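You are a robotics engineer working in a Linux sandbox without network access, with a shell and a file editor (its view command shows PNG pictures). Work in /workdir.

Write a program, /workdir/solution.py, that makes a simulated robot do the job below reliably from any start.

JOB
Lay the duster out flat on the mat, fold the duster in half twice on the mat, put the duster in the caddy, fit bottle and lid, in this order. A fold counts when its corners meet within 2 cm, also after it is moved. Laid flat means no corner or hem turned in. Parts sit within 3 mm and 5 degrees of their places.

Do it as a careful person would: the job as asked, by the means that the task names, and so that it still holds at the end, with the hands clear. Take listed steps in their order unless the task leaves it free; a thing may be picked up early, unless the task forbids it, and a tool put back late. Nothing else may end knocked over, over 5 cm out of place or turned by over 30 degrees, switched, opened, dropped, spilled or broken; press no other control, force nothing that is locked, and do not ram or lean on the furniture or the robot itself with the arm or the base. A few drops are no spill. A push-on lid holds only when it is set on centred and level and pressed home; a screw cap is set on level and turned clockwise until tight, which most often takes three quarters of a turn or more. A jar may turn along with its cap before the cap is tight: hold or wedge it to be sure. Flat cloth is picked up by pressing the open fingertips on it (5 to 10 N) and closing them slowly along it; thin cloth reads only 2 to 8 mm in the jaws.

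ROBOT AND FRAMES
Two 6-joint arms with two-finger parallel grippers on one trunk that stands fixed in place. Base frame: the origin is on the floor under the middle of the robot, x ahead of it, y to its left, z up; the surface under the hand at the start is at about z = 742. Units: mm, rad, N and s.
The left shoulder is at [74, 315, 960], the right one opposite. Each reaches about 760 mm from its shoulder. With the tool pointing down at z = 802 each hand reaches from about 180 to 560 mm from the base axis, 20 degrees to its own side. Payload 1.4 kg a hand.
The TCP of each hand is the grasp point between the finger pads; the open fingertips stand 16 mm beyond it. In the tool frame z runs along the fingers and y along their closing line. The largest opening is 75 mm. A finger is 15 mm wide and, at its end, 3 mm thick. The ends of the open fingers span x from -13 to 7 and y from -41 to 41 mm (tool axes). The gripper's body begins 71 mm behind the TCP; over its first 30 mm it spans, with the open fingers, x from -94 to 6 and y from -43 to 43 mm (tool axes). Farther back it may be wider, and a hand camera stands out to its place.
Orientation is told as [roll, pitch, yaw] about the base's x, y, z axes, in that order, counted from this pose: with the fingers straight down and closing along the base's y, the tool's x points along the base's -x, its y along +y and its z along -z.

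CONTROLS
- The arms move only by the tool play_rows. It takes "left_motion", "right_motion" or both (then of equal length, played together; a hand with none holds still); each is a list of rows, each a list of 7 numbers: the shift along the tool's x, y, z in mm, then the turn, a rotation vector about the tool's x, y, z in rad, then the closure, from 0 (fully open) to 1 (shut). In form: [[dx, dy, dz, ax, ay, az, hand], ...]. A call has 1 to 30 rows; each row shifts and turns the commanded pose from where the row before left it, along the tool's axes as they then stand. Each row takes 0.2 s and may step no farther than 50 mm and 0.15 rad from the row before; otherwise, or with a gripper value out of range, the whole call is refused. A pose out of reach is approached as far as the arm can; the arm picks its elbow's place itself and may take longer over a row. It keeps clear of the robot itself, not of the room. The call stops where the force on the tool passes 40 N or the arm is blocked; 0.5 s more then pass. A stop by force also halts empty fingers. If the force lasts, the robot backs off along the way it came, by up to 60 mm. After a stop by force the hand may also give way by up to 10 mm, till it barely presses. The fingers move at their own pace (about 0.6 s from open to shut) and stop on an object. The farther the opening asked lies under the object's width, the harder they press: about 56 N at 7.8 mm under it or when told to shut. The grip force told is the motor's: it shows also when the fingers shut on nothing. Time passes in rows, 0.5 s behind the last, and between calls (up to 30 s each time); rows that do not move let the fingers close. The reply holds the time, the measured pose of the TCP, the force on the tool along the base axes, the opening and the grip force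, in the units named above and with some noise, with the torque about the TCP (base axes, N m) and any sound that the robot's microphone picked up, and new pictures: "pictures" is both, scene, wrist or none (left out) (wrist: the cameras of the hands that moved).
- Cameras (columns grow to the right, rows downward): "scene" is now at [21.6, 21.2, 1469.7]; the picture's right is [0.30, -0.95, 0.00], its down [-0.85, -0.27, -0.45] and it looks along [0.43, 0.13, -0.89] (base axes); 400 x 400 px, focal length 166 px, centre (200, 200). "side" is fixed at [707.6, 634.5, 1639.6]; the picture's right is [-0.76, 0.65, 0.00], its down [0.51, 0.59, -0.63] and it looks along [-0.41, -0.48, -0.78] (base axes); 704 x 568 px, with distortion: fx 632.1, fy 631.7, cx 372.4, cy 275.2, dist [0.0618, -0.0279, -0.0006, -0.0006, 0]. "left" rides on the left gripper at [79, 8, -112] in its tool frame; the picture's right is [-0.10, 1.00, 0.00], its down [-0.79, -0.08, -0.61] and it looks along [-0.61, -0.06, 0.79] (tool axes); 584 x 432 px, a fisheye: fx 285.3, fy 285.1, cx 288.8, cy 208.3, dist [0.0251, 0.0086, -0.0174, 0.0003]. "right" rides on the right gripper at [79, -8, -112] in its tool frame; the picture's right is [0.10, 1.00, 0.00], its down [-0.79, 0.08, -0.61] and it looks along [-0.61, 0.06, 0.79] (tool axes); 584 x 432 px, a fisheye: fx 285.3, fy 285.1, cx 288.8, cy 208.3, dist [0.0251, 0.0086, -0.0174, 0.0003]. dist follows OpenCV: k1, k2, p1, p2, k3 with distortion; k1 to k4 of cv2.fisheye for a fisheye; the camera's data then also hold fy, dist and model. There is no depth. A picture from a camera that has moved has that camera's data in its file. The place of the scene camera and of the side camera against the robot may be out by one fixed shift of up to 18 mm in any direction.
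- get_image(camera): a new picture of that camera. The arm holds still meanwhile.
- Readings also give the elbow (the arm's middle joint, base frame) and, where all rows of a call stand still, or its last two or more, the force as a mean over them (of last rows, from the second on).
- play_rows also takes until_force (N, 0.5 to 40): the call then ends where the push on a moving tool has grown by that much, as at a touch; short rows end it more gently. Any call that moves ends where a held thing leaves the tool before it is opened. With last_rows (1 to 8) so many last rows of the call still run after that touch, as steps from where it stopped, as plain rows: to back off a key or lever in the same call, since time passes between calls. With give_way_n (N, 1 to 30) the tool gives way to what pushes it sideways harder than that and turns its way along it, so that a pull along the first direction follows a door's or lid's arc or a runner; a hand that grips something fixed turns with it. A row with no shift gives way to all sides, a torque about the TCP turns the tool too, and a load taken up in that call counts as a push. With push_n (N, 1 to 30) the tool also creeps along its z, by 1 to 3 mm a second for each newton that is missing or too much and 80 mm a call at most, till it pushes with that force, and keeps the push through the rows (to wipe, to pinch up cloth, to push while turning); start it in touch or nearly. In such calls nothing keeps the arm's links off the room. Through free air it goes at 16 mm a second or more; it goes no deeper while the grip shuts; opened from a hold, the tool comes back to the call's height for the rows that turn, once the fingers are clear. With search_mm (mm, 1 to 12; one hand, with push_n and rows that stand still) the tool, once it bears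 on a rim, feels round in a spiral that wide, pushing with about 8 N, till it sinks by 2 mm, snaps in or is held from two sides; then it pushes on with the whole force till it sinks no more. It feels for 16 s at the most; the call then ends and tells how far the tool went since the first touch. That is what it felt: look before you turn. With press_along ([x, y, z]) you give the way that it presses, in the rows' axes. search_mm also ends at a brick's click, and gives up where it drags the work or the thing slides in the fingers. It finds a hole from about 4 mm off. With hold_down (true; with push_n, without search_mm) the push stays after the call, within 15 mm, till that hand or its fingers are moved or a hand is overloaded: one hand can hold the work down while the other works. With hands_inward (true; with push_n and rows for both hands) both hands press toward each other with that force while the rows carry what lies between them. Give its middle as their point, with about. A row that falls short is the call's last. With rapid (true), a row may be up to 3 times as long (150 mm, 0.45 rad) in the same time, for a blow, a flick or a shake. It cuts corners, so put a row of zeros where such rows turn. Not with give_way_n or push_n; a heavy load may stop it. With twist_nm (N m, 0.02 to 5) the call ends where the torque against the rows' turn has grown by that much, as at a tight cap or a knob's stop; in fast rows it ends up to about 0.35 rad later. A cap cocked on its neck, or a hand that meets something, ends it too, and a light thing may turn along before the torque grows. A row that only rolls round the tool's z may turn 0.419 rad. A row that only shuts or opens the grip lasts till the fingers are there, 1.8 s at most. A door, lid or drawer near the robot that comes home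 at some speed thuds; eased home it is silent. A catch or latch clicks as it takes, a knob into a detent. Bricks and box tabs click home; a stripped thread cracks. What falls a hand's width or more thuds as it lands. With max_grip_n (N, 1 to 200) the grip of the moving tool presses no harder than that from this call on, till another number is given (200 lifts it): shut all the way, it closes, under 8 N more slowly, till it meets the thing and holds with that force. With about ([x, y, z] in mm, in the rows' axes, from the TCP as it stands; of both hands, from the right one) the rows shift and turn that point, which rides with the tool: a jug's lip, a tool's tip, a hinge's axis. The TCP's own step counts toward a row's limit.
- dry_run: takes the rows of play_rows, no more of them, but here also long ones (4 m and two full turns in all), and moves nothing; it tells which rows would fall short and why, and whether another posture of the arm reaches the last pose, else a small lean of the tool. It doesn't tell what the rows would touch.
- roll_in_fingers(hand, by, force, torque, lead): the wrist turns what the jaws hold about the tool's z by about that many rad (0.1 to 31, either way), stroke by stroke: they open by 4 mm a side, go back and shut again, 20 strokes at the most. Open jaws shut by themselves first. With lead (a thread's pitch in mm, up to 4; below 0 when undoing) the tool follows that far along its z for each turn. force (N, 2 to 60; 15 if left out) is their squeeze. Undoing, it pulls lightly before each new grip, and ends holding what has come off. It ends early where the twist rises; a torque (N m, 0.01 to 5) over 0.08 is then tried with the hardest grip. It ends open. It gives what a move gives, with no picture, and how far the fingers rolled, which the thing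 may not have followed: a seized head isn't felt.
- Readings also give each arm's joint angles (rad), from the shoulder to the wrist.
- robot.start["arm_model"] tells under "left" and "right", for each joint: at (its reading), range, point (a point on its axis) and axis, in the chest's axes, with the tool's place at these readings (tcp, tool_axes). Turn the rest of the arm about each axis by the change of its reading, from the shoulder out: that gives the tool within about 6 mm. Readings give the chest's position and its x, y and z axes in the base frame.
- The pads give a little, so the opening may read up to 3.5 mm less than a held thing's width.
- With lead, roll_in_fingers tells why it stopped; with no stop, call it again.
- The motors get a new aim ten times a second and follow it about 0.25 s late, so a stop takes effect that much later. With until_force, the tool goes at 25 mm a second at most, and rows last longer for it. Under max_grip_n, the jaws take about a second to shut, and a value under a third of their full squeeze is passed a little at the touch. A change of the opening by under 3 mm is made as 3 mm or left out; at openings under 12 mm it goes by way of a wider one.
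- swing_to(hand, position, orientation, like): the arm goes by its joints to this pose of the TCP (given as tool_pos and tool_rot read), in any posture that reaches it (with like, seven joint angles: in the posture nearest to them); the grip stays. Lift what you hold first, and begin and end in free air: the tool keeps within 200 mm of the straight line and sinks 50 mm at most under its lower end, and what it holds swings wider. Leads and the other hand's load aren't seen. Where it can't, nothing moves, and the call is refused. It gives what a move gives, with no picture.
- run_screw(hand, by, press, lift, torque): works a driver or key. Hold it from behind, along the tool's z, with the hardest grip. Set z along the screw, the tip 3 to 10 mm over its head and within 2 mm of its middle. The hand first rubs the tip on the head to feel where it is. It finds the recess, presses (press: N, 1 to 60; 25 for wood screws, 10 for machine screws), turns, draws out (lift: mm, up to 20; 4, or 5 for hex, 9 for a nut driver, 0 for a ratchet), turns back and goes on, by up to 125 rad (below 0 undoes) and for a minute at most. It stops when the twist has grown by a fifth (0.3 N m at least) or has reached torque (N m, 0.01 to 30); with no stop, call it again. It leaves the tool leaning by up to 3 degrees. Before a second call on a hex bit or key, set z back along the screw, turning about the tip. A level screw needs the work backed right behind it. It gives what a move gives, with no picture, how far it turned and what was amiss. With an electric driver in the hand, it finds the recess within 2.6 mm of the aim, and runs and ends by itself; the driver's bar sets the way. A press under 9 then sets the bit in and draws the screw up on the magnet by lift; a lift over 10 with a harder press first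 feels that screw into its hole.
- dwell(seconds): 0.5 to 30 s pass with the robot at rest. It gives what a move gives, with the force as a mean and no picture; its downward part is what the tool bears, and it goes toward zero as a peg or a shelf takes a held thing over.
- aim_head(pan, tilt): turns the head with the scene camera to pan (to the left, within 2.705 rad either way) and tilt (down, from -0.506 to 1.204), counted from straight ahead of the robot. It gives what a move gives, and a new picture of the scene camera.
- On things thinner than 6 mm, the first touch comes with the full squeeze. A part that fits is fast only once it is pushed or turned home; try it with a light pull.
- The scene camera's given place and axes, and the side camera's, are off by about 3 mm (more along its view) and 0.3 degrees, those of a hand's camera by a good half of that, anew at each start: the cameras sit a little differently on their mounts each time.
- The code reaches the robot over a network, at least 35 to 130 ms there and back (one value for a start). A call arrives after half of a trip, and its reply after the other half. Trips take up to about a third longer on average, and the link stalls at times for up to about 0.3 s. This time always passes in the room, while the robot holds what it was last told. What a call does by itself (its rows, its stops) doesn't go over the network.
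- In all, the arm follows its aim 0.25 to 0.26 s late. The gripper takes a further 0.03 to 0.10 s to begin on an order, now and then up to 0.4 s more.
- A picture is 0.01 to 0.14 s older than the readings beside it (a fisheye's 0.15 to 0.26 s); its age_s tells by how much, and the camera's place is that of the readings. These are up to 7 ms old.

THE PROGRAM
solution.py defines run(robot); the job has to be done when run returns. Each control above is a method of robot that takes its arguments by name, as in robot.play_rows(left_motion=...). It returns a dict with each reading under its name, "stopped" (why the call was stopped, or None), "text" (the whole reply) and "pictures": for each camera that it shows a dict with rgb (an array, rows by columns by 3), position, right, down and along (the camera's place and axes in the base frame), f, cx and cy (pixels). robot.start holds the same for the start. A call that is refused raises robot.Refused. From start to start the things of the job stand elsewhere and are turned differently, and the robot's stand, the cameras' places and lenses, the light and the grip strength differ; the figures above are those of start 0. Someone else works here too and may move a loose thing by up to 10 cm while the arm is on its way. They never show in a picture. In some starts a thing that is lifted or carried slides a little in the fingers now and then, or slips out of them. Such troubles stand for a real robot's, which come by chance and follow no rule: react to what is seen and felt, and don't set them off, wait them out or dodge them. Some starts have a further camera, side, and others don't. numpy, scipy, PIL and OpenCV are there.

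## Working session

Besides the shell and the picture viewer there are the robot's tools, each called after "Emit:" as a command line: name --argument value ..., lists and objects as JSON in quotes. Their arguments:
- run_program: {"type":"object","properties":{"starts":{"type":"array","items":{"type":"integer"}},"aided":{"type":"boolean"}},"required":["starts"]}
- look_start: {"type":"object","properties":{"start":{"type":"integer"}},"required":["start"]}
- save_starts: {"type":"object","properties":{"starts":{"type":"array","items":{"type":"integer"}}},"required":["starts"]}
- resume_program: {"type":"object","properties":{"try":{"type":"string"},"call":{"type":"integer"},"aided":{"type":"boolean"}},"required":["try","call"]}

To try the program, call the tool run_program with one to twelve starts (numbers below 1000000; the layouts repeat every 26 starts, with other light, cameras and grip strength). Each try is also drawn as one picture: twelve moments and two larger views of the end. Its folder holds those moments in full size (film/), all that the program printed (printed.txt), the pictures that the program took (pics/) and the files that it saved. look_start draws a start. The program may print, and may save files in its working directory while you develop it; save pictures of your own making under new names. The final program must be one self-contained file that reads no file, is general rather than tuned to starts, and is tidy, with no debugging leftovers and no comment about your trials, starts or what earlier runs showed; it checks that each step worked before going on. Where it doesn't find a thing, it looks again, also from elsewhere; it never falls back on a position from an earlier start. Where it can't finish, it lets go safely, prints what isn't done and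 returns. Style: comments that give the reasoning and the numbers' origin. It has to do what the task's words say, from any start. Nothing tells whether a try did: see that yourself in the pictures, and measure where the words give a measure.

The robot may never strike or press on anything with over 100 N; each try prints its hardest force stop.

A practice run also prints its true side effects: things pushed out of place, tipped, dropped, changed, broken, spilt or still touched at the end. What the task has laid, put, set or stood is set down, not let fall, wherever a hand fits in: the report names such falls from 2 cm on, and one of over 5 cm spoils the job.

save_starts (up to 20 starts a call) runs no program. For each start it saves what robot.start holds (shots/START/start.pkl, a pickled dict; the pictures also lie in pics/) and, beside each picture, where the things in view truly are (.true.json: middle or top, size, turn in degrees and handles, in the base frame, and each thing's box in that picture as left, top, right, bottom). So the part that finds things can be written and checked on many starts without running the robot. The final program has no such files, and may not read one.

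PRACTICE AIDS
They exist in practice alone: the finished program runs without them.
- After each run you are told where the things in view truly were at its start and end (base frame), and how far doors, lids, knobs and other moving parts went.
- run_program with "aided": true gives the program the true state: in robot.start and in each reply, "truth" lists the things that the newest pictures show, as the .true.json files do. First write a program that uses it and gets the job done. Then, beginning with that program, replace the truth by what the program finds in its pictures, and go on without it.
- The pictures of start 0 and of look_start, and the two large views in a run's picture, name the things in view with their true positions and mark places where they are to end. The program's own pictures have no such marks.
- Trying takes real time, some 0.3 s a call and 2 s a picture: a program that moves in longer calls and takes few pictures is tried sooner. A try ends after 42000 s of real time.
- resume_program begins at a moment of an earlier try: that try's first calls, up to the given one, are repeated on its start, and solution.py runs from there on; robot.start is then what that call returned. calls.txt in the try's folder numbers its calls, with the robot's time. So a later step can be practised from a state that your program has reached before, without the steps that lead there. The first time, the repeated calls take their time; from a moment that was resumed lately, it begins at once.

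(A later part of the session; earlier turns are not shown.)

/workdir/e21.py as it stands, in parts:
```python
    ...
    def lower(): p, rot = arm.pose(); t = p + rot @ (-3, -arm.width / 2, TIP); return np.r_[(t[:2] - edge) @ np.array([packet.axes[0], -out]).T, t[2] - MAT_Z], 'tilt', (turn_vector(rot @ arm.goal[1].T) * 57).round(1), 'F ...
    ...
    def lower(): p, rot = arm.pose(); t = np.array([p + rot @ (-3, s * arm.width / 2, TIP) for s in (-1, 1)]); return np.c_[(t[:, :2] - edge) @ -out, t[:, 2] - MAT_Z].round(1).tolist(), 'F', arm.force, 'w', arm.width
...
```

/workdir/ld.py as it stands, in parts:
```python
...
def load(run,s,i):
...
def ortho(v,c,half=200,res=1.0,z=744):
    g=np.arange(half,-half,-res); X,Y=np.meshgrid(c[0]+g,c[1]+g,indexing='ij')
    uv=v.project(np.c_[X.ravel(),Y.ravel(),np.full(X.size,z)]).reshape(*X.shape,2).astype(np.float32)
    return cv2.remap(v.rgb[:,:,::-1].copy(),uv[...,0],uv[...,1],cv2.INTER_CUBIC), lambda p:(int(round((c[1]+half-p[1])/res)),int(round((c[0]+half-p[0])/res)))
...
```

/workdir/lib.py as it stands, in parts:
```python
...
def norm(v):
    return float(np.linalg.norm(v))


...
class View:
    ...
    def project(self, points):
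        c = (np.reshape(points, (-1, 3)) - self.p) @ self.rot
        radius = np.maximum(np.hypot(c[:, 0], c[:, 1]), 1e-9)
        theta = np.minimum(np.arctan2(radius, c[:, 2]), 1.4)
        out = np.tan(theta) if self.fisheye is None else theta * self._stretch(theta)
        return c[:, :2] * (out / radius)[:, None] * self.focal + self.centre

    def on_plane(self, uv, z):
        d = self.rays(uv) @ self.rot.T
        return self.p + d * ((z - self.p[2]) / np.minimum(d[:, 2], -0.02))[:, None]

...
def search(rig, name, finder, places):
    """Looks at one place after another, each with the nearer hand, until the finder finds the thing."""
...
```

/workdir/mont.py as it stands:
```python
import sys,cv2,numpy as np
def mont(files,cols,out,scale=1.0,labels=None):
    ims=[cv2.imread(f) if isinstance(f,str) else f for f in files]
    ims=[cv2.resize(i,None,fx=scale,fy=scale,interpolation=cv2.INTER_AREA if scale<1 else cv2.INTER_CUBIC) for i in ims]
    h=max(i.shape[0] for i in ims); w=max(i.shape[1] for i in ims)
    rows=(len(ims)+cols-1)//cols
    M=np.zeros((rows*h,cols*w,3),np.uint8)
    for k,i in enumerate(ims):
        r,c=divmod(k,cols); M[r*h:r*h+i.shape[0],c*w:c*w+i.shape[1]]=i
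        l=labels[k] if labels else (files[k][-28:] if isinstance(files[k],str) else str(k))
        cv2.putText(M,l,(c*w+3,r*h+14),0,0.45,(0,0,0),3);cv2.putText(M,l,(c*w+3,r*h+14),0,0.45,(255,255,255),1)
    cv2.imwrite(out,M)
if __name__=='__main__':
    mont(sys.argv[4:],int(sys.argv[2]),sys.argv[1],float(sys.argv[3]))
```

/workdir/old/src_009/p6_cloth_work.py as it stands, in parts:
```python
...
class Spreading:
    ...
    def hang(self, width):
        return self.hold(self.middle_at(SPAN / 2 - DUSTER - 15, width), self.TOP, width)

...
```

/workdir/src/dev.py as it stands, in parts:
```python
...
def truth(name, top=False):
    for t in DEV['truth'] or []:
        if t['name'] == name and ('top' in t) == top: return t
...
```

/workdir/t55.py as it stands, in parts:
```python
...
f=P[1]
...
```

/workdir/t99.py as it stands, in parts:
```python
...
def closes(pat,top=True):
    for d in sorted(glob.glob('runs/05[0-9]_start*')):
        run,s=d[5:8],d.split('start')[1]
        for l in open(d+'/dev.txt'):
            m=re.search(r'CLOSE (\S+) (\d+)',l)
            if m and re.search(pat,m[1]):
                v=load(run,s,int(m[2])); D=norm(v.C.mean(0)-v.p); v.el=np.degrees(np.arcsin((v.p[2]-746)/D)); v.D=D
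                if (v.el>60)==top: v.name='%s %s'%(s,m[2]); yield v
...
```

View /workdir/v/a.png

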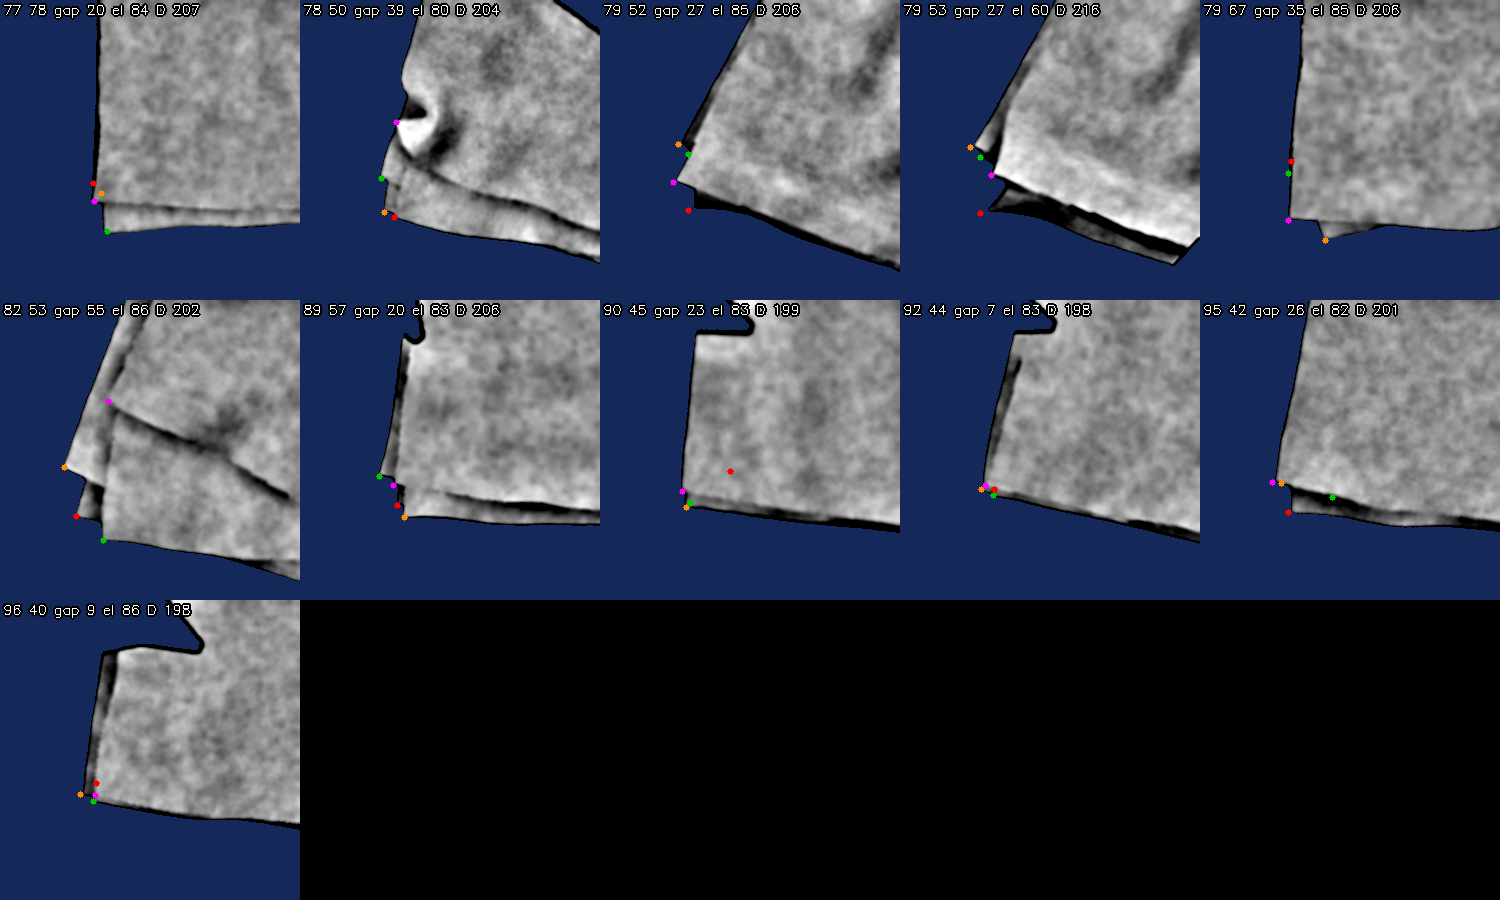

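```bash
cd /workdir; cat > f9.py <<'E'
import sys,glob,re,numpy as np,ast
# fold 1: per end, the offset of the lower corner against its state before the fold
for run in sys.argv[1:]:
  for d in sorted(glob.glob(f'runs/{run}_start*')):
    C=None;pre=None;skew='';lay='';pins=[];st=0
    for l in open(d+'/dev.txt'):
        m=re.search(r'view \d+ (\S+) .*?(\[\[.*\]\])',l)
        if m: C=np.array(ast.literal_eval(m[2]),float); lab=m[1]
        if 'lay way' in l: lay=l.split('lay way')[1].split()[0]; last=pins[-2:]
        m2=re.search(r'PINCH \w+ Corner .* own (\d) ([\d.]+)',l)
        if m2 and float(m2[2])<25: pins.append(int(m2[1]))
        if 'SKEW' in l: skew=re.search(r'shifts (\S+) (\S+)',l).groups()
        if '] plan ' in l: pre=C
        if '] drape ' in l: way=np.array([float(x) for x in re.search(r'way \[(.*?)\]',l)[1].split()])/100; st=1; run_=re.search(r'run (\d+)',l)[1]
        if st and m and lab=='draped' and st==1: hang=C; st=2
        if st and 'FOLD size' in l:
            st=0; o=np.argsort(pre[:,0]); lower=sorted(o[:2],key=lambda i:pre[i,1]); upper=sorted(o[2:],key=lambda i:pre[i,1])
            if way[1]>0: lower,upper=upper,lower
            out=[]
            for k,(a,b) in enumerate(zip(lower,upper)):
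                al=np.array([way[1],-way[0]]); al*=np.sign(al@(C[a]-C[lower[1-k]])[:2])
                dd=C[a]-C[b]; h=hang[a]-hang[b]
                out.append('%s z0 %2d/%2d pin %d/%d hang(%4d,%4d,%4d) rec(%3d,%3d,%3d)%s'%('RL'[k],pre[a,2]-742,pre[b,2]-742,pins.count(a),pins.count(b),-h[0],h[1]*(1-2*k),h[2],dd[:2]@way,-dd[:2]@al,dd[2],'*' if np.linalg.norm(dd)>18 else ' '))
            print(run,d[-2:],'lay',lay.rjust(2),run_,skew and '%4.0f%4.0f'%tuple(map(float,skew)),' | '.join(out))
E
python3 f9.py 047 050 052
```

```text
Traceback (most recent call last):
  File "/workdir/f9.py", line 22, in <module>
    dd=C[a]-C[b]; h=hang[a]-hang[b]
                    ^^^^
NameError: name 'hang' is not defined. Did you mean: 'range'?
```

```bash
cd /workdir; sed -i "s/if st and m and lab=='draped' and st==1: hang=C; st=2/if st and m and 'draped' in lab and st==1: hang=C; st=2/; s/C=None;pre=None;/C=None;hang=np.zeros((4,3));pre=None;/" f9.py; python3 f9.py 047 050 052
```

```text
047 62 lay -1 240  R z0  6/ 1 pin 3/3 hang(  15,  17,  -2) rec( -6,  8, -3)  | L z0  1/ 1 pin 2/3 hang(  17, -21,   4) rec( -9,-12, -2) 
047 63 lay -1 240  R z0  1/18 pin 4/1 hang(   8,  -5,  -9) rec( -3,-10,-13)  | L z0  1/ 1 pin 3/2 hang(   8,   0,   0) rec(  1,  0, -7) 
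047 64 lay -1 240  R z0  1/ 1 pin 1/0 hang(  48,   3,  31) rec(  6,  9, -1)  | L z0  2/ 3 pin 1/1 hang(   6,  -4,  -2) rec(  0,-11,  0) 
047 64 lay  1 240  R z0  1/ 1 pin 1/1 hang(  31,   3,  20) rec( 14,  5,  0)  | L z0  1/ 1 pin 2/1 hang(   1,   1,   1) rec(  2, -5, -1) 
047 65 lay  1 190  R z0  1/ 1 pin 2/1 hang(   3,  -3,   0) rec(  1, -6, -2)  | L z0  1/ 1 pin 2/1 hang(   2,   6,   0) rec(  1,  3, -2) 
047 66 lay -1 240  R z0  1/ 9 pin 1/1 hang(  46,  12,  -4) rec(  0,  8, -7)  | L z0  1/ 1 pin 1/0 hang(  -1, -13,  -1) rec(  5, -9, -1) 
047 67 lay -1 240  R z0  1/ 1 pin 1/0 hang(  16,  24,  23) rec(-14, 26,  8)* | L z0  2/ 1 pin 1/0 hang(   4, -10,  -1) rec(  2,-17, -2)*
047 67 lay -1 240  R z0  1/10 pin 5/3 hang(  36,   2,  20) rec(  9,  4, -6)  | L z0  1/ 1 pin 5/2 hang(   3,  -6,  -6) rec(  2, -5, -1) 
047 69 lay -1 240  R z0  1/ 5 pin 1/1 hang(  35,   4, -11) rec( -4,  5, -6)  | L z0  1/16 pin 1/1 hang(  16, -16,  -6) rec( -3,-13,-18)*
047 69 lay -1 240  R z0  9/ 3 pin 3/3 hang(  71,   4,  11) rec( 33,-22,  0)* | L z0  1/17 pin 3/1 hang(  24, -12,  -6) rec(  5,-20,-16)*
047 70 lay  1 240  R z0  1/14 pin 0/1 hang(   4,  -4,  -3) rec( -5, -9,-11)  | L z0  1/ 1 pin 1/2 hang(   0,  14,   1) rec( 14, 20,  2)*
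047 72 lay -1 240  R z0  1/ 1 pin 1/0 hang(  14,   6,  -5) rec( -3,  5,  2)  | L z0  5/13 pin 2/0 hang(  34,  -5,   1) rec(  4, -9,-10) 
047 73 lay -1 240  R z0  3/12 pin 2/1 hang(  45,   4,   2) rec(-16,  1,-10)* | L z0  1/ 1 pin 1/5 hang(   2,  -1,   1) rec(  4, -7,  0) 
047 73 lay -1 240  R z0  1/ 1 pin 2/5 hang(   0,  -2,   1) rec( -2, -2, -2)  | L z0 18/ 3 pin 6/4 hang(  18,  12,   3) rec(  3,  1, -2) 
050 74 lay  1 170   -2  -2 R z0  1/ 1 pin 2/2 hang(   1, -13,   1) rec( 12,-17,  1)* | L z0  4/ 5 pin 1/2 hang(  14,   7,   3) rec(  1, 12, -7) 
050 75 lay -1 240  -15   2 R z0  3/ 1 pin 3/2 hang(   3, -22,  -7) rec(  0,-16, -4)  | L z0  1/ 1 pin 2/2 hang(  22,  17, -13) rec(  0, 10, -2) 
050 77 lay -1 200  -15  -4 R z0  1/ 1 pin 2/1 hang(   6, -10,  -3) rec( -3, -7, -4)  | L z0  1/ 1 pin 1/0 hang(  -6,  -5, -27) rec( -5,  8,  1) 
050 78 lay -1 240   -7  -0 R z0 12/ 4 pin 0/0 hang(  11,  15, -12) rec(-14, 14, -1)* | L z0  3/ 1 pin 1/1 hang(   7, -11,   0) rec(  3,-12, -3) 
050 78 lay -1 240  -21   7 R z0  1/ 1 pin 2/0 hang(  14,   6,  -1) rec( -3,  9,  1)  | L z0  4/ 9 pin 1/0 hang(  44,   2,  -2) rec( 14,-12,-11)*
050 79 lay -1 240  -17   7 R z0  4/ 6 pin 2/0 hang(   9, -10,  -2) rec(  1, -9, -7)  | L z0  3/ 1 pin 2/0 hang(  55,  12, -12) rec( -1,  8,  0) 
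050 80 lay -1 240  -21   9 R z0  3/ 2 pin 1/1 hang(  15,  -4,   0) rec(  0, -6, -3)  | L z0  1/ 6 pin 0/0 hang(  84,   6, -10) rec(  0, 12, -2) 
050 80 lay -1 240  -19   2 R z0  5/ 8 pin 2/1 hang(  11,   4,  -5) rec( -6, -1,-14)  | L z0  1/ 1 pin 1/1 hang(  17,  -3,  -3) rec(  7, -5,  0) 
050 82 lay -1 200  -13  -0 R z0  1/ 1 pin 1/1 hang(   4,   4,  -1) rec(  0, -2,  0)  | L z0  5/ 1 pin 0/0 hang(   8,  -2,   1) rec(  2, -2,  0) 
050 84 lay -1 240   -7  -4 R z0  5/ 1 pin 1/0 hang(   3,  -1,  -1) rec( -2,  0, -2)  | L z0  1/14 pin 1/0 hang(  19,   2, -12) rec( -5, -3,-16) 
050 85 lay  1 240  -17   4 R z0  2/ 1 pin 1/1 hang(   1,  -5,  -2) rec( -3,  4,  0)  | L z0  1/ 3 pin 1/1 hang(  10,   7,   9) rec( 29, -3, -2)*
052 86 lay  1 240  -21   9 R z0  1/ 1 pin 0/2 hang(   1,  13,   2) rec(  0, 11, -1)  | L z0  1/ 1 pin 0/0 hang(  22,  -7,   0) rec( 39,-10,  6)*
052 87 lay -1 240  -11  -0 R z0  6/10 pin 3/2 hang(  19, -13,  -3) rec(  4, -9,-14)  | L z0  4/ 1 pin 4/1 hang(   4,   6,  -7) rec(  2,  4, -1) 
052 89 lay  1 240  -21   2 R z0  1/ 7 pin 2/2 hang(   2,   7,  -2) rec( -9,  5, -9)  | L z0  2/ 1 pin 1/2 hang(  18,  -7,   2) rec( 10,-11, -1) 
052 90 lay -1 240  -21   4 R z0  2/ 1 pin 2/0 hang(   6,  -9,   3) rec(  1, -2, -1)  | L z0 19/ 2 pin 1/0 hang(  29,  20,  -4) rec( 15, 15, -1)*
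052 91 lay -1 160  -11  -7 R z0  3/ 9 pin 1/0 hang(  21,  -5,  -3) rec( 24,-10,-12)* | L z0  1/ 5 pin 3/1 hang(  12,   5,   1) rec(  7,  5, -4) 
052 92 lay -1 200   -9   4 R z0  1/ 2 pin 1/1 hang(  10,  -3,   0) rec(  0, -4, -2)  | L z0  1/ 1 pin 1/0 hang(  15,  -2,  -5) rec(  5,  2,  0) 
052 93 lay  1 240  -21   7 R z0  2/ 1 pin 2/2 hang(  27,  10,  16) rec( -1,  3,  0)  | L z0 13/ 3 pin 0/1 hang(  33, -15,  -2) rec(  7,-11, -6) 
052 94 lay  1 200  -15  -2 R z0  7/ 1 pin 2/1 hang(   1,   2,   3) rec(  1, -1,  0)  | L z0  1/ 9 pin 5/3 hang(  10,  -1,   2) rec(  1,  1, -9) 
052 95 lay -1 240  -11   4 R z0  4/ 5 pin 1/1 hang(  15,  -4,   1) rec( -1,  0, -7)  | L z0  3/ 1 pin 2/0 hang(  47,  13,  16) rec( 30, -1,  0)*
052 96 lay -1 210  -21   4 R z0  4/ 1 pin 1/1 hang(   2,  -3,  -1) rec(  2, -3,  0)  | L z0  4/ 4 pin 1/0 hang(  67,   3, -15) rec(  4,  7, -4) 
052 96 lay -1 210  -21  -4 R z0  7/ 1 pin 2/1 hang(  27,   2,   2) rec(  2, -4,  0)  | L z0  1/ 2 pin 1/1 hang(  60, -12, -11) rec(  0, -1, -2) 
052 97 lay  1 160   -7  -7 R z0  1/ 5 pin 1/1 hang(   3,  -1,  -2) rec(  0,  0, -4)  | L z0  1/ 1 pin 2/2 hang(   1,  -6,  -5) rec( -2, -2, -2) 
```

```bash
cd /workdir; cat > t100.py <<'E'
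from t99 import *
ims=[];labs=[]
for v in closes('packet',False):
    if not v.el<45 or not v.name[:2] in('89','90','92','95','96','97','91','93','77'): continue
    c=v.project(v.C.mean(0))[0]; H=int(v.focal[0]*50/v.D); SZ=490; k=SZ/2/H
    im=cv2.resize(cv2.getRectSubPix(v.rgb[:,:,::-1].copy(),(2*H,2*H),tuple(map(float,c))),(SZ,SZ),interpolation=cv2.INTER_CUBIC)
    im=cv2.convertScaleAbs(im,alpha=min(2.5,245/np.percentile(im[...,2],97)))
    for j,p in enumerate((v.project(v.C[np.argsort(v.C[:,2])])-c+H-.5)*k): cv2.circle(im,tuple(int(x) for x in p),2,[(0,0,255),(0,140,255),(0,200,0),(255,0,255)][j],-1)
    ims.append(im); labs.append('%s gap %.0f el %.0f D %.0f'%(v.name,max(norm(a-b) for a in v.C for b in v.C),v.el,v.D))
print(len(ims)); mont(ims[:9],3,'v/a.png',1.0,labs[:9])
for v in closes('caddy',False): print(v.name,v.el,v.D)
E
python3 t100.py 2>&1 | grep -v Warn
```

```text
  v=load(run,s,int(m[2])); D=norm(v.C.mean(0)-v.p); v.el=np.degrees(np.arcsin((v.p[2]-746)/D)); v.D=D
9
74 85 nan 200.66407760957443
75 90 nan 202.3988761836351
84 65 nan 204.9178836793327
89 72 nan 199.69935910930687
90 60 nan 206.97506126696845
91 67 nan 201.17673049127586
92 59 nan 205.2531195389993
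93 70 nan 204.71268203094724
95 57 nan 197.35293977566315
96 55 nan 202.0696690946845
97 66 nan 200.37178496870578
```

View /workdir/v/a.png

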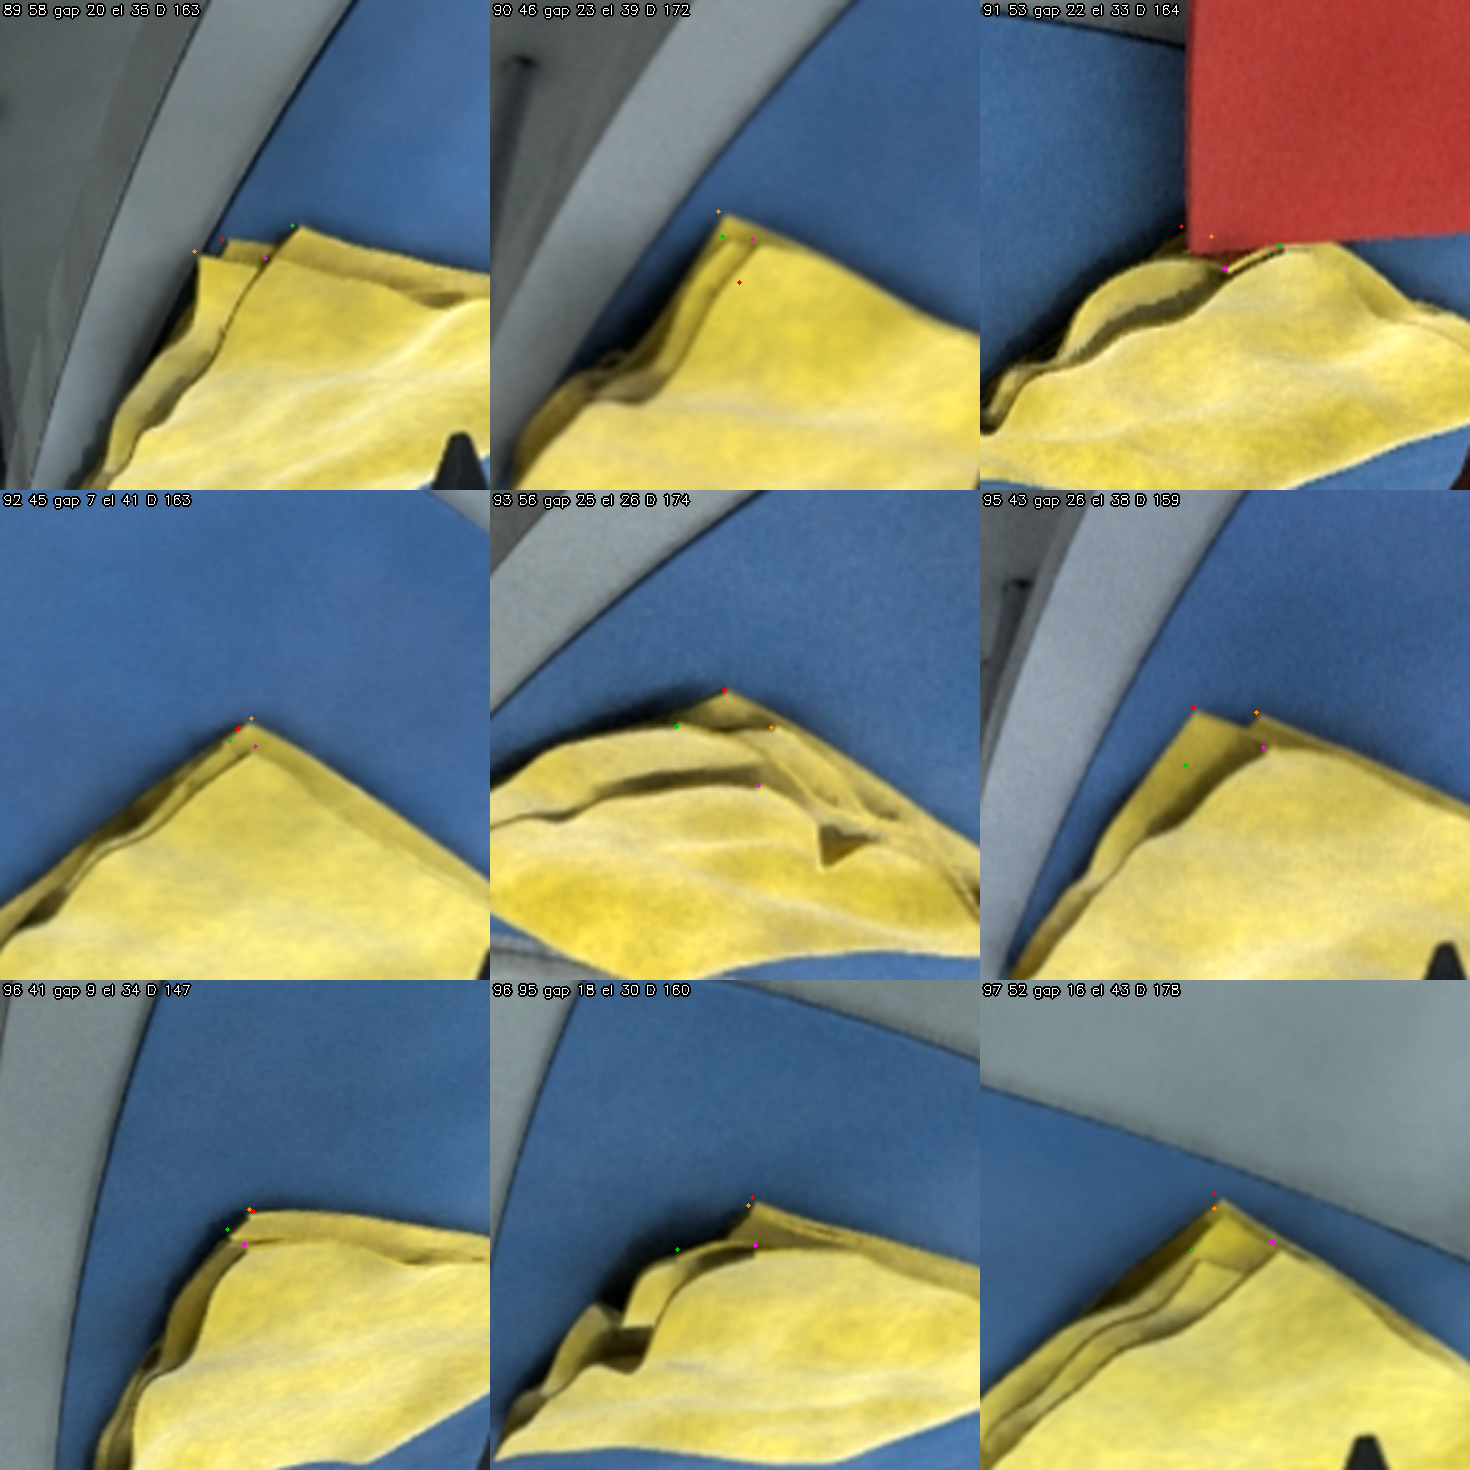

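```bash
cd /workdir; cat > t101.py <<'E'
import sys,re,glob
from ld import *
def strips(runs):
    for d in sorted(sum((glob.glob(f'runs/{r}_start*') for r in runs),[])):
        run,s=d[5:8],d.split('start')[1]; st=0; ids=[]
        for l in open(d+'/dev.txt'):
            if '] drape ' in l: st=1; ids=[]; way=np.array([float(x) for x in re.search(r'way \[(.*?)\]',l)[1].split()])/100
            m=re.search(r'view (\d+) (look_at|fold_twice)',l)
            if st and m: ids.append(int(m[1]))
            if st and 'FOLD size' in l:
                st=0; v=load(run,s,ids[0]); v.name=s+' %d'%ids[0]; v.way=way; v.ids=ids; v.run=run; v.s=s; yield v
def enhanced(v,c,half,res,z=746,gain=650):
    im,px=ortho(v,c,half,res,z)
    L=np.log(im[...,1:].astype(np.float32).sum(2)+10); y=(np.minimum(im[...,2],im[...,1]).astype(float)-im[...,0])/(im.astype(float).sum(2)+20)>0.11
    w=cv2.GaussianBlur(y.astype(np.float32),(0,0),40/res); bg=cv2.GaussianBlur(L*y,(0,0),40/res)/(w+1e-6)
    g=np.clip(140+(cv2.GaussianBlur(L,(0,0),.6/res)-bg)*gain,0,255).astype(np.uint8); g=cv2.cvtColor(g,cv2.COLOR_GRAY2BGR); g[~y]=(90,40,20)
    for k,p in enumerate(v.C[np.argsort(v.C[:,2])]): cv2.circle(g,px(v.on_plane(v.project(p),z)[0]),2,[(0,0,255),(0,140,255),(0,200,0),(255,0,255)][k],-1)
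    return g
if __name__=='__main__':
    ims=[];labs=[]
    for v in strips(sys.argv[1].split(',')):
        c=np.array(v.truth['duster']['centre'])[:2]+v.off[:2]; o=np.argsort(v.C[:,0])
        ims.append(enhanced(v,c,175,1.0)); labs.append('%s near %.0f far %.0f'%(v.name,norm(v.C[o[0]]-v.C[o[1]]),norm(v.C[o[2]]-v.C[o[3]])))
    mont(ims,4,'v/a.png',1.0,labs)
E
python3 t101.py 052
```

```text
(no output)
```

View /workdir/v/a.png

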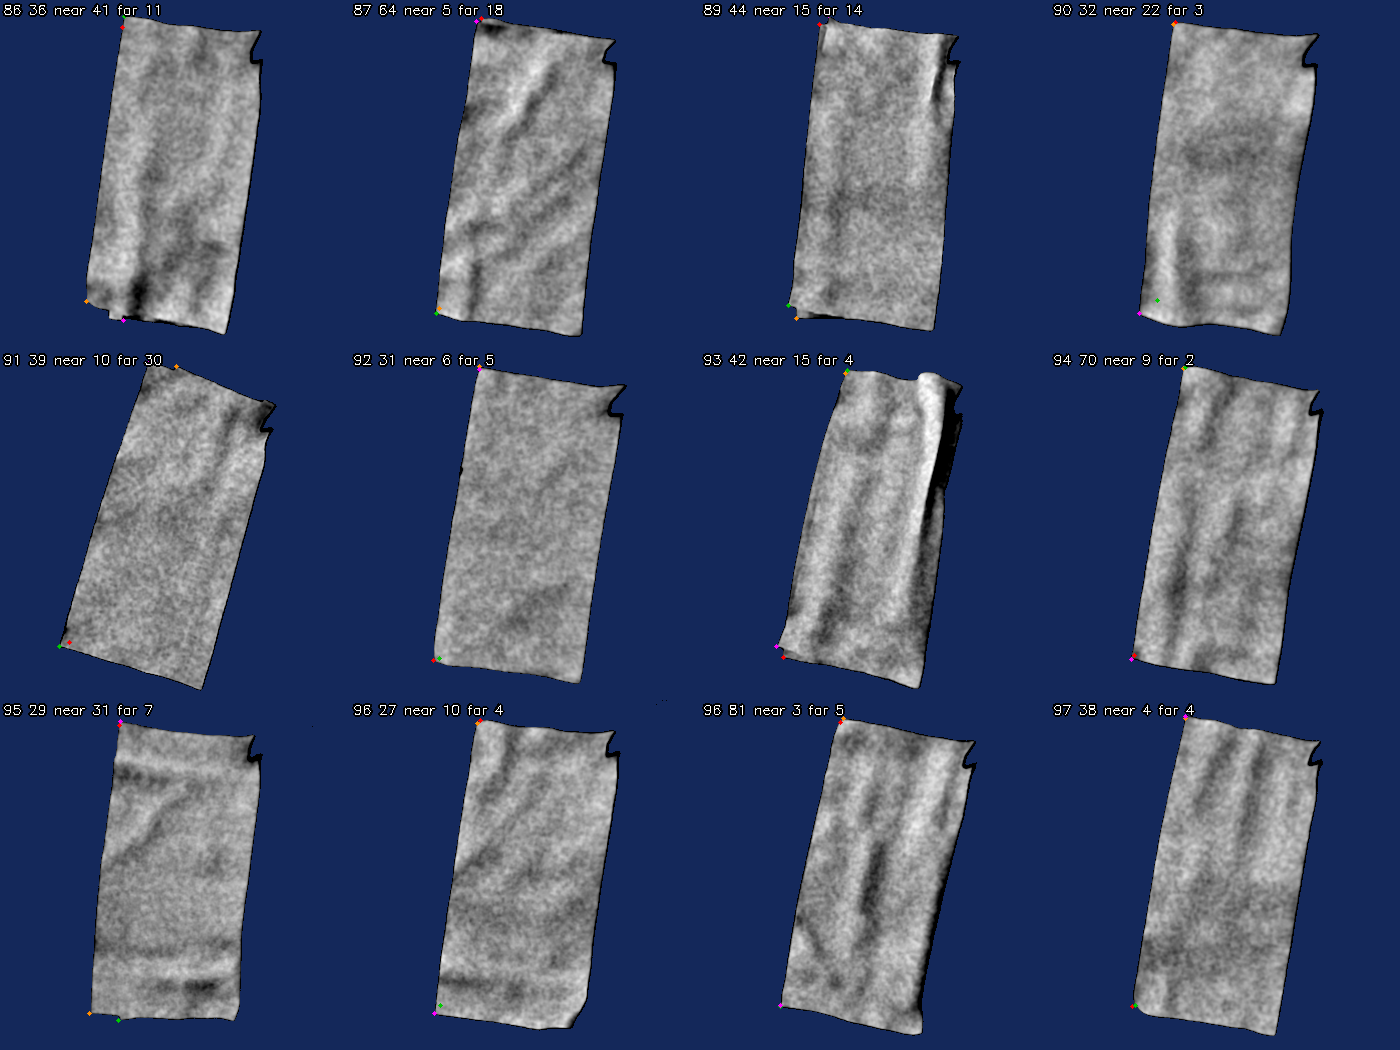

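```bash
cd /workdir; cat sm.py; python3 sm.py 052
```

```text
import sys,re,glob
# sm.py run : one line per start with the history
for d in sorted(glob.glob(f'runs/{sys.argv[1]}_start*'),key=lambda d:int(d.split('start')[1])):
    out=[]; op=''
    for l in open(d+'/dev.txt'):
        t=re.match(r'\[\d+ (\d+)s\]',l); t=t[1] if t else ''
        if 'VARIANT' in l: out.append(re.sub(r"[' {}]","",l.split('VARIANT')[1].strip())+'\n   ')
        elif 'IRON' in l: op+='i' if 'cost inf' not in l else 'x'
        elif 'lay way' in l: op+='L+' if 'way 1' in l else 'L-'
        elif ' second ' in l: op+='d'
        elif 'ROUND' in l:
            m=re.search(r'spread (\S+)(?: true (\S+))?',l); out.append(op+(m[2] or m[1]).replace('0.','.')); op=''
        elif 'FOLD' in l:
            m=re.search(r'gaps \[(.*?)\]',l); g=[float(x) for x in m[1].split()] if m else []
            z=re.search(r'size \[(.*?)\]',l)[1].split()
            s='F[%s]%s'%('x'.join('%.0f'%float(x) for x in z),'/'.join('%.0f'%x for x in (sorted(g)[:2] if g and max(g)>200 else [max(g)] if g else [])))
            if not out[-1].startswith(op+s[:4]) or op!='!': out.append(op+s+'@'+t)
            op=''
        elif 'FAILED' in l: op+='!'
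        elif 'in caddy' in l: op+='C'
        elif 'DONE' in l: out.append(l.split('] ')[1].strip()+'@'+t)
    print(d.split('start')[1],' '.join(out))
86 .20 dL+.60 L+.88 i.91 xi.93 i.96 i.99 i1.00 F[149x300]11/41@363 F[149x147]41@420 .26 dL-.43 dL+.35 dL+.53 dL-.63 L-.69 L+.79
87 .24 dL+dL-.41 dL-.41 dL-.43 dL+.53 L-.63 dL+.40 dL+.47 L-.77 i.82 i.95 i.94 i.99 i.98 F[147x302]5/18@894
88 .20 dL+.55 dL+.41 dL+dL-.86 i.92 i.97 i.98 i.97 xi.98 !.83 i.93 i.93 i.94 i.96 i.97 i.98 L+.92 i.94 i.92 i.93 L-.81
89 .23 dL+.30 dL+.44 L-.79 i.81 i.86 i.88 i.92 L+.97 i.99 i1.00 F[146x296]14/15@526 F[148x148]20@592 CF[218x141]124@660 .16 dL-.43 dL+.31
90 .24 dL+.55 L-.84 i.92 i!.97 i.99 i1.00 F[146x300]3/22@346 F[150x147]23@406 CF[145x154]21@467 .18 dL+.37 dL-.48 dL+.42 dL+.44
91 .24 dL+.43 L-.76 i.88 i.86 i.86 i.89 L-.96 i.99 i1.00 F[148x300]10/30@456 F[151x149]22@517 CF[138x152]17@585
92 .21 dL+dL-.93 i.98 i1.00 i.99 i1.00 i1.00 F[150x298]5/6@366 F[148x149]7@426 CF[149x152]12@492
93 .23 dL+.51 L+.43 dL-.58 L-.61 L+.83 i.95 i.97 i.99 F[141x295]4/15@475 F[150x146]25@538 CF[146x152]27@601 .26 dL+.30 dL+.36 L-.61
94 .19 dL+.61 dL-.67 L+.67 dL-.38 L+.64 L-.72 i.80 i.83 i.81 i.85 L-.77 i.80 i.83 i.89 L+.92 i.96 i.98 i1.00 F[146x301]2/9@886
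95 .18 dL+.55 L-.93 i.96 i.99 i1.00 F[147x290]7/31@308 F[151x147]26@373 CF[142x150]21@439
96 .23 dL+dL-.97 i.99 i1.00 i1.00 F[149x298]4/10@314 F[149x148]9@374 CF[150x153]32@438 .24 dL+.54 L-.94 i.94 i!!!!!.94 i.97 i.98 F[141x298]3/5@776 F[149x145]18@836
97 .17 dL+.29 dL+.45 L-.72 L+.91 i.98 i1.00 F[148x301]4/4@406 F[148x146]16@473 CF[150x150]22@544 .28 dL+.62 L-.86 i.93 i.96 i.97 i.97
```

```bash
cd /workdir; cat > g1.py <<'E'
import sys,glob,re,numpy as np
for run in sys.argv[1:]:
  for d in sorted(glob.glob(f'runs/{run}_start*')):
    ev=[];prev=None;t0=0
    for l in open(d+'/dev.txt'):
        t=re.match(r'\[\d+ (\d+)s\]',l)
        m=re.search(r'PINCH (\w)\w+ (\w)\w+ .* q (\S+) .* own (\d) ([\d.]+)',l)
        if m: ev.append('%s%s%s:%.0f(q%.1f)'%(m[1],m[2],m[4],float(m[5]),float(m[3])))
        if '] lifted' in l: ev.append('w'+'/'.join(re.findall(r'[\d.]+',l.split('lifted')[1])))
        m=re.search(r'\] second (\S+)',l)
        if m: ev.append('2nd'+m[1])
        m=re.search(r'lay way (\S+).*width (\d+)',l)
        if m: ev.append('W'+m[2])
        if 'ROUND' in l:
            sp=re.search(r'true (\S+)',l)[1]
            if any(e.startswith('2nd') for e in ev): print(d[-2:],prev,' '.join(ev),'->',sp,int(t[1])-t0)
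            ev=[];prev=sp;t0=int(t[1])
E
python3 g1.py 050 052 | cut -c1-190
```

```text
74 0.20 rC1:2(q0.2) w3.6 2nd0.00 -> 0.21 52
74 0.21 rC2:45(q0.5) w1.9 2nd0.39 lC0:19(q0.2) w0.0 lC0:31(q0.2) w2.9 W243 -> 0.45 92
74 0.43 rS3:70(q0.0) w2.2 2nd0.17 lC2:103(q0.6) w2.2 W198 -> 0.49 92
74 0.49 rC0:9(q0.4) w2.4 2nd0.06 lC2:33(q0.1) w2.9 W341 2nd0.10 lC3:50(q0.1) w1.9 W222 -> 0.72 132
75 0.22 lC2:59(q0.6) w2.8 2nd0.28 rC0:5(q0.5) w2.1 W254 -> 0.42 87
75 0.38 lC1:2(q0.8) w2.2 2nd0.51 rC3:18(q0.9) w2.0 W308 -> 0.61 86
76 0.19 lC3:5(q0.5) w2.5 2nd0.29 rC0:7(q0.8) w2.2 W166 -> 0.49 80
76 0.49 lC1:4(q0.7) w2.3 2nd0.20 rC3:17(q0.3) w2.2 W311 -> 0.54 83
76 0.54 lC2:5(q0.8) w2.2 2nd0.46 rC1:88(q0.2) w1.8 W234 -> 0.53 88
76 0.53 lC3:5(q0.5) w2.2 2nd0.05 rC1:18(q0.1) w2.2 W331 2nd0.46 rC2:2(q0.8) w5.4 W198 -> 0.38 129
76 0.39 lS3:42(q0.0) w2.8 2nd0.36 rC1:36(q0.4) w3.8 W277 -> 0.44 83
76 0.44 lC0:14(q0.5) w2.2 2nd0.16 rC2:46(q0.1) w1.4 W302 -> 0.50 82
77 0.22 rC3:3(q0.7) w2.3 2nd1.82 lC2:76(q0.8) w2.1 W261 -> 0.49 86
77 0.20 rC2:9(q0.4) w2.5 2nd1.17 lC1:77(q0.5) w3.2 W263 -> 0.59 89
78 0.20 lC1:8(q0.4) w2.4 2nd0.10 rC3:29(q0.2) w2.1 W245 -> 0.48 83
78 0.27 lC3:103(q0.8) w2.1 2nd0.17 rC0:33(q0.2) w3.1 W226 -> 0.55 83
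79 0.23 lC3:6(q0.6) w2.1 2nd0.08 rC0:8(q0.2) w1.8 W307 -> 0.73 90
79 0.20 lC3:29(q0.4) w2.3 2nd0.15 rC1:5(q0.3) w2.1 W339 2nd0.27 rC0:4(q0.2) w2.3 W216 -> 0.82 134
80 0.22 lC3:27(q0.6) w2.1 2nd0.88 rC1:4(q0.5) w2.2 W333 2nd0.26 rC0:9(q0.4) w2.1 W219 -> 0.84 126
80 0.30 lC3:181(q0.8) w4.1 2nd0.03 rS3:5(q0.0) w2.0 W150 -> 0.23 81
80 0.23 lC1:73(q0.7) w2.8 2nd0.28 rC3:9(q0.4) w6.2 W242 -> 0.52 86
81 0.21 rC3:32(q0.1) w2.3 2nd0.20 lC0:7(q0.1) w3.8 W289 -> 0.51 95
81 0.57 rC2:3(q1.0) w2.3 2nd0.30 lC1:27(q0.4) w2.3 W309 -> 0.50 86
81 0.50 rC3:3(q1.0) w2.3 2nd0.50 lC1:3(q0.8) w2.3 W366 2nd0.77 lC0:9(q0.3) w1.9 W209 -> 0.84 125
81 0.40 rC0:118(q0.9) w3.4 2nd0.21 lC2:5(q0.2) w3.0 W234 -> 0.33 85
81 0.33 rC0:80(q0.3) w2.7 2nd0.18 lC2:3(q0.3) w1.9 W265 -> 0.46 83
82 0.25 rC3:26(q0.6) w3.5 2nd0.14 lC1:57(q0.3) w3.9 W171 -> 0.26 88
82 0.26 rC2:2(q0.9) w2.0 2nd0.81 lC3:112(q0.4) w2.3 W290 -> 0.67 83
82 0.27 rC1:168(q0.7) w2.0 2nd0.10 lC3:3(q0.3) w2.0 W156 -> 0.37 88
82 0.37 rC3:3(q1.0) w2.3 2nd1.22 lC1:120(q0.6) w1.6 W293 -> 0.53 81
82 0.53 rC0:3(q1.0) w2.7 2nd0.82 lC1:89(q0.4) w2.0 W292 -> 0.69 89
83 0.21 lC1:56(q0.1) w2.3 2nd0.16 rC3:4(q0.6) w2.1 W247 -> 0.37 83
83 0.37 lC2:2(q1.0) w2.1 2nd1.12 rC0:57(q0.5) w2.1 W311 -> 0.47 88
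83 0.60 lC0:4(q0.9) w2.1 2nd0.13 rC3:41(q0.5) w2.7 W188 -> 0.65 87
84 0.20 lC3:31(q0.2) w3.5 2nd0.43 rC1:73(q0.8) w2.3 W201 -> 0.31 89
84 0.31 rC1:27(q0.2) w3.5 2nd0.61 lC3:72(q0.3) w2.3 W310 -> 0.40 86
84 0.40 lC2:4(q0.7) w2.3 2nd0.14 rC0:80(q0.1) w2.3 W325 2nd1.43 rC1:5(q0.7) w2.0 W231 -> 0.88 130
84 0.19 lC3:21(q0.2) w2.9 2nd0.18 rC0:13(q0.1) w3.5 W229 -> 0.54 90
85 0.25 lC0:59(q0.2) w3.7 2nd0.57 rC2:5(q0.9) w2.2 W264 -> 0.47 90
85 0.27 lC1:179(q0.4) w2.0 2nd0.04 rC0:17(q0.1) w3.7 W174 -> 0.29 80
85 0.29 lC3:43(q0.4) w2.0 2nd1.34 rC1:3(q0.8) w2.2 W330 2nd1.01 lC0:8(q0.5) w2.2 W258 -> 0.76 136
86 0.20 lC1:67(q0.4) w2.7 2nd1.55 rC2:4(q0.9) w2.1 W250 -> 0.60 83
86 0.26 lC0:171(q0.6) w1.8 2nd0.02 rS1:41(q0.0) w2.4 W201 -> 0.43 89
86 0.43 lC2:3(q0.5) w3.0 2nd0.43 rC1:4(q0.7) w2.1 W251 -> 0.35 90
86 0.35 rC1:4(q0.4) w2.4 2nd0.21 lC2:78(q0.5) w0.6 lC2:78(q0.5) w3.0 W260 -> 0.53 99
86 0.53 lC0:8(q0.8) w2.1 2nd0.20 rC1:2(q0.3) w2.4 W193 -> 0.63 87
87 0.24 lC2:56(q0.5) w2.2 2nd0.21 rC0:13(q0.1) w1.9 W319 2nd0.26 rC3:4(q0.5) w2.4 W215 -> 0.41 131
87 0.41 lC3:5(q0.7) w5.4 2nd0.03 rS0:7(q0.0) w1.6 W185 -> 0.41 87
87 0.41 lC1:11(q0.1) w1.9 2nd0.03 rS0:3(q0.0) w2.4 W215 -> 0.43 84
87 0.43 lC1:4(q0.4) w8.1 2nd1.09 rC3:28(q0.7) w2.4 W289 -> 0.53 85
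87 0.63 lC3:3(q0.7) w2.2 2nd0.17 rC1:44(q0.1) w5.4 W243 -> 0.40 94
87 0.40 lC2:69(q0.4) w6.5 2nd0.39 rC0:3(q0.4) w2.2 W255 -> 0.47 86
88 0.20 lC3:4(q0.6) w2.4 2nd0.23 rC0:12(q0.3) w2.1 W243 -> 0.55 86
88 0.55 lC1:2(q1.0) w2.1 2nd1.87 rC3:27(q0.9) w2.1 W232 -> 0.41 84
88 0.41 lC3:2(q0.8) w2.1 2nd0.25 rC1:36(q0.1) w1.8 W323 2nd1.44 rC2:4(q0.9) w2.1 W226 -> 0.86 131
89 0.23 lC2:66(q0.5) w2.8 2nd0.11 rC0:2(q0.2) w3.6 W195 -> 0.30 87
89 0.30 lC3:4(q1.0) w2.2 2nd1.03 rC1:20(q0.5) w1.8 W289 -> 0.44 89
89 0.16 lC1:25(q0.3) w2.8 2nd0.06 rC3:12(q0.2) w3.6 W215 -> 0.43 89
89 0.43 lC0:9(q0.6) w2.0 2nd0.08 rC3:64(q0.2) w4.8 W210 -> 0.31 83
90 0.24 lC2:53(q0.1) w4.0 2nd0.17 rC0:3(q0.4) w1.9 W195 -> 0.55 83
90 0.18 lC0:1(q0.2) w4.4 2nd0.38 rC2:90(q0.3) w2.1 W243 -> 0.37 89
90 0.37 lC3:77(q0.4) w2.9 2nd0.06 rC0:14(q0.2) w1.9 W165 -> 0.48 86
90 0.48 lC1:5(q0.4) w2.1 2nd0.52 rC3:42(q0.3) w4.8 W269 -> 0.42 84
90 0.42 lC0:3(q1.0) w2.1 2nd0.40 rC2:90(q0.2) w4.8 W268 -> 0.44 82
91 0.24 rC3:35(q0.6) w2.3 2nd0.25 lC1:2(q0.5) w2.0 W295 -> 0.43 90
92 0.21 rC1:3(q0.7) w2.2 2nd1.76 lC3:1(q0.8) w2.2 W357 2nd1.98 rC2:2(q0.9) w2.2 W231 -> 0.93 131
93 0.23 lC3:37(q0.9) w2.4 2nd1.67 rC1:4(q0.8) w3.1 W295 -> 0.51 80
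93 0.43 lC2:1(q0.7) w1.4 2nd0.10 rC1:80(q0.1) w3.1 W245 -> 0.58 86
93 0.26 lC3:7(q0.4) w2.6 2nd0.29 rC1:10(q0.9) w0.0 rC1:4(q0.9) w2.2 W223 -> 0.30 97
93 0.30 lC0:15(q0.2) w2.2 2nd0.30 rC2:70(q0.1) w2.6 W283 -> 0.36 84
94 0.19 rC1:5(q0.4) w2.4 2nd0.54 lC3:7(q0.9) w8.9 W244 -> 0.61 85
94 0.61 rC1:56(q0.5) w2.6 2nd0.37 lS0:96(q0.0) w2.2 W277 -> 0.67 94
94 0.67 rC0:53(q0.9) w2.2 2nd0.24 lC2:13(q0.1) w2.4 W281 -> 0.38 89
95 0.18 lC3:3(q0.7) w2.6 2nd0.44 rC1:2(q0.4) w1.4 W293 -> 0.55 83
96 0.23 rC1:4(q0.3) w2.2 2nd0.31 lC3:4(q0.5) w2.2 W354 2nd1.59 rC0:5(q0.9) w2.2 W227 -> 0.97 129
96 0.24 rC0:75(q0.8) w4.5 2nd0.44 lC3:109(q0.8) w2.2 W218 -> 0.54 83
97 0.17 rC1:2(q0.4) w6.7 2nd0.02 lC0:3(q0.1) w4.6 W168 -> 0.29 85
97 0.29 rC2:70(q0.3) w5.3 2nd0.17 lC0:56(q0.3) w3.9 W274 -> 0.45 86
97 0.28 rC1:20(q0.5) w0.0 rC1:22(q0.5) w0.0 rC1:28(q0.5) w2.1 2nd0.02 lS3:49(q0.0) w3.0 W178 -> 0.62 110
```

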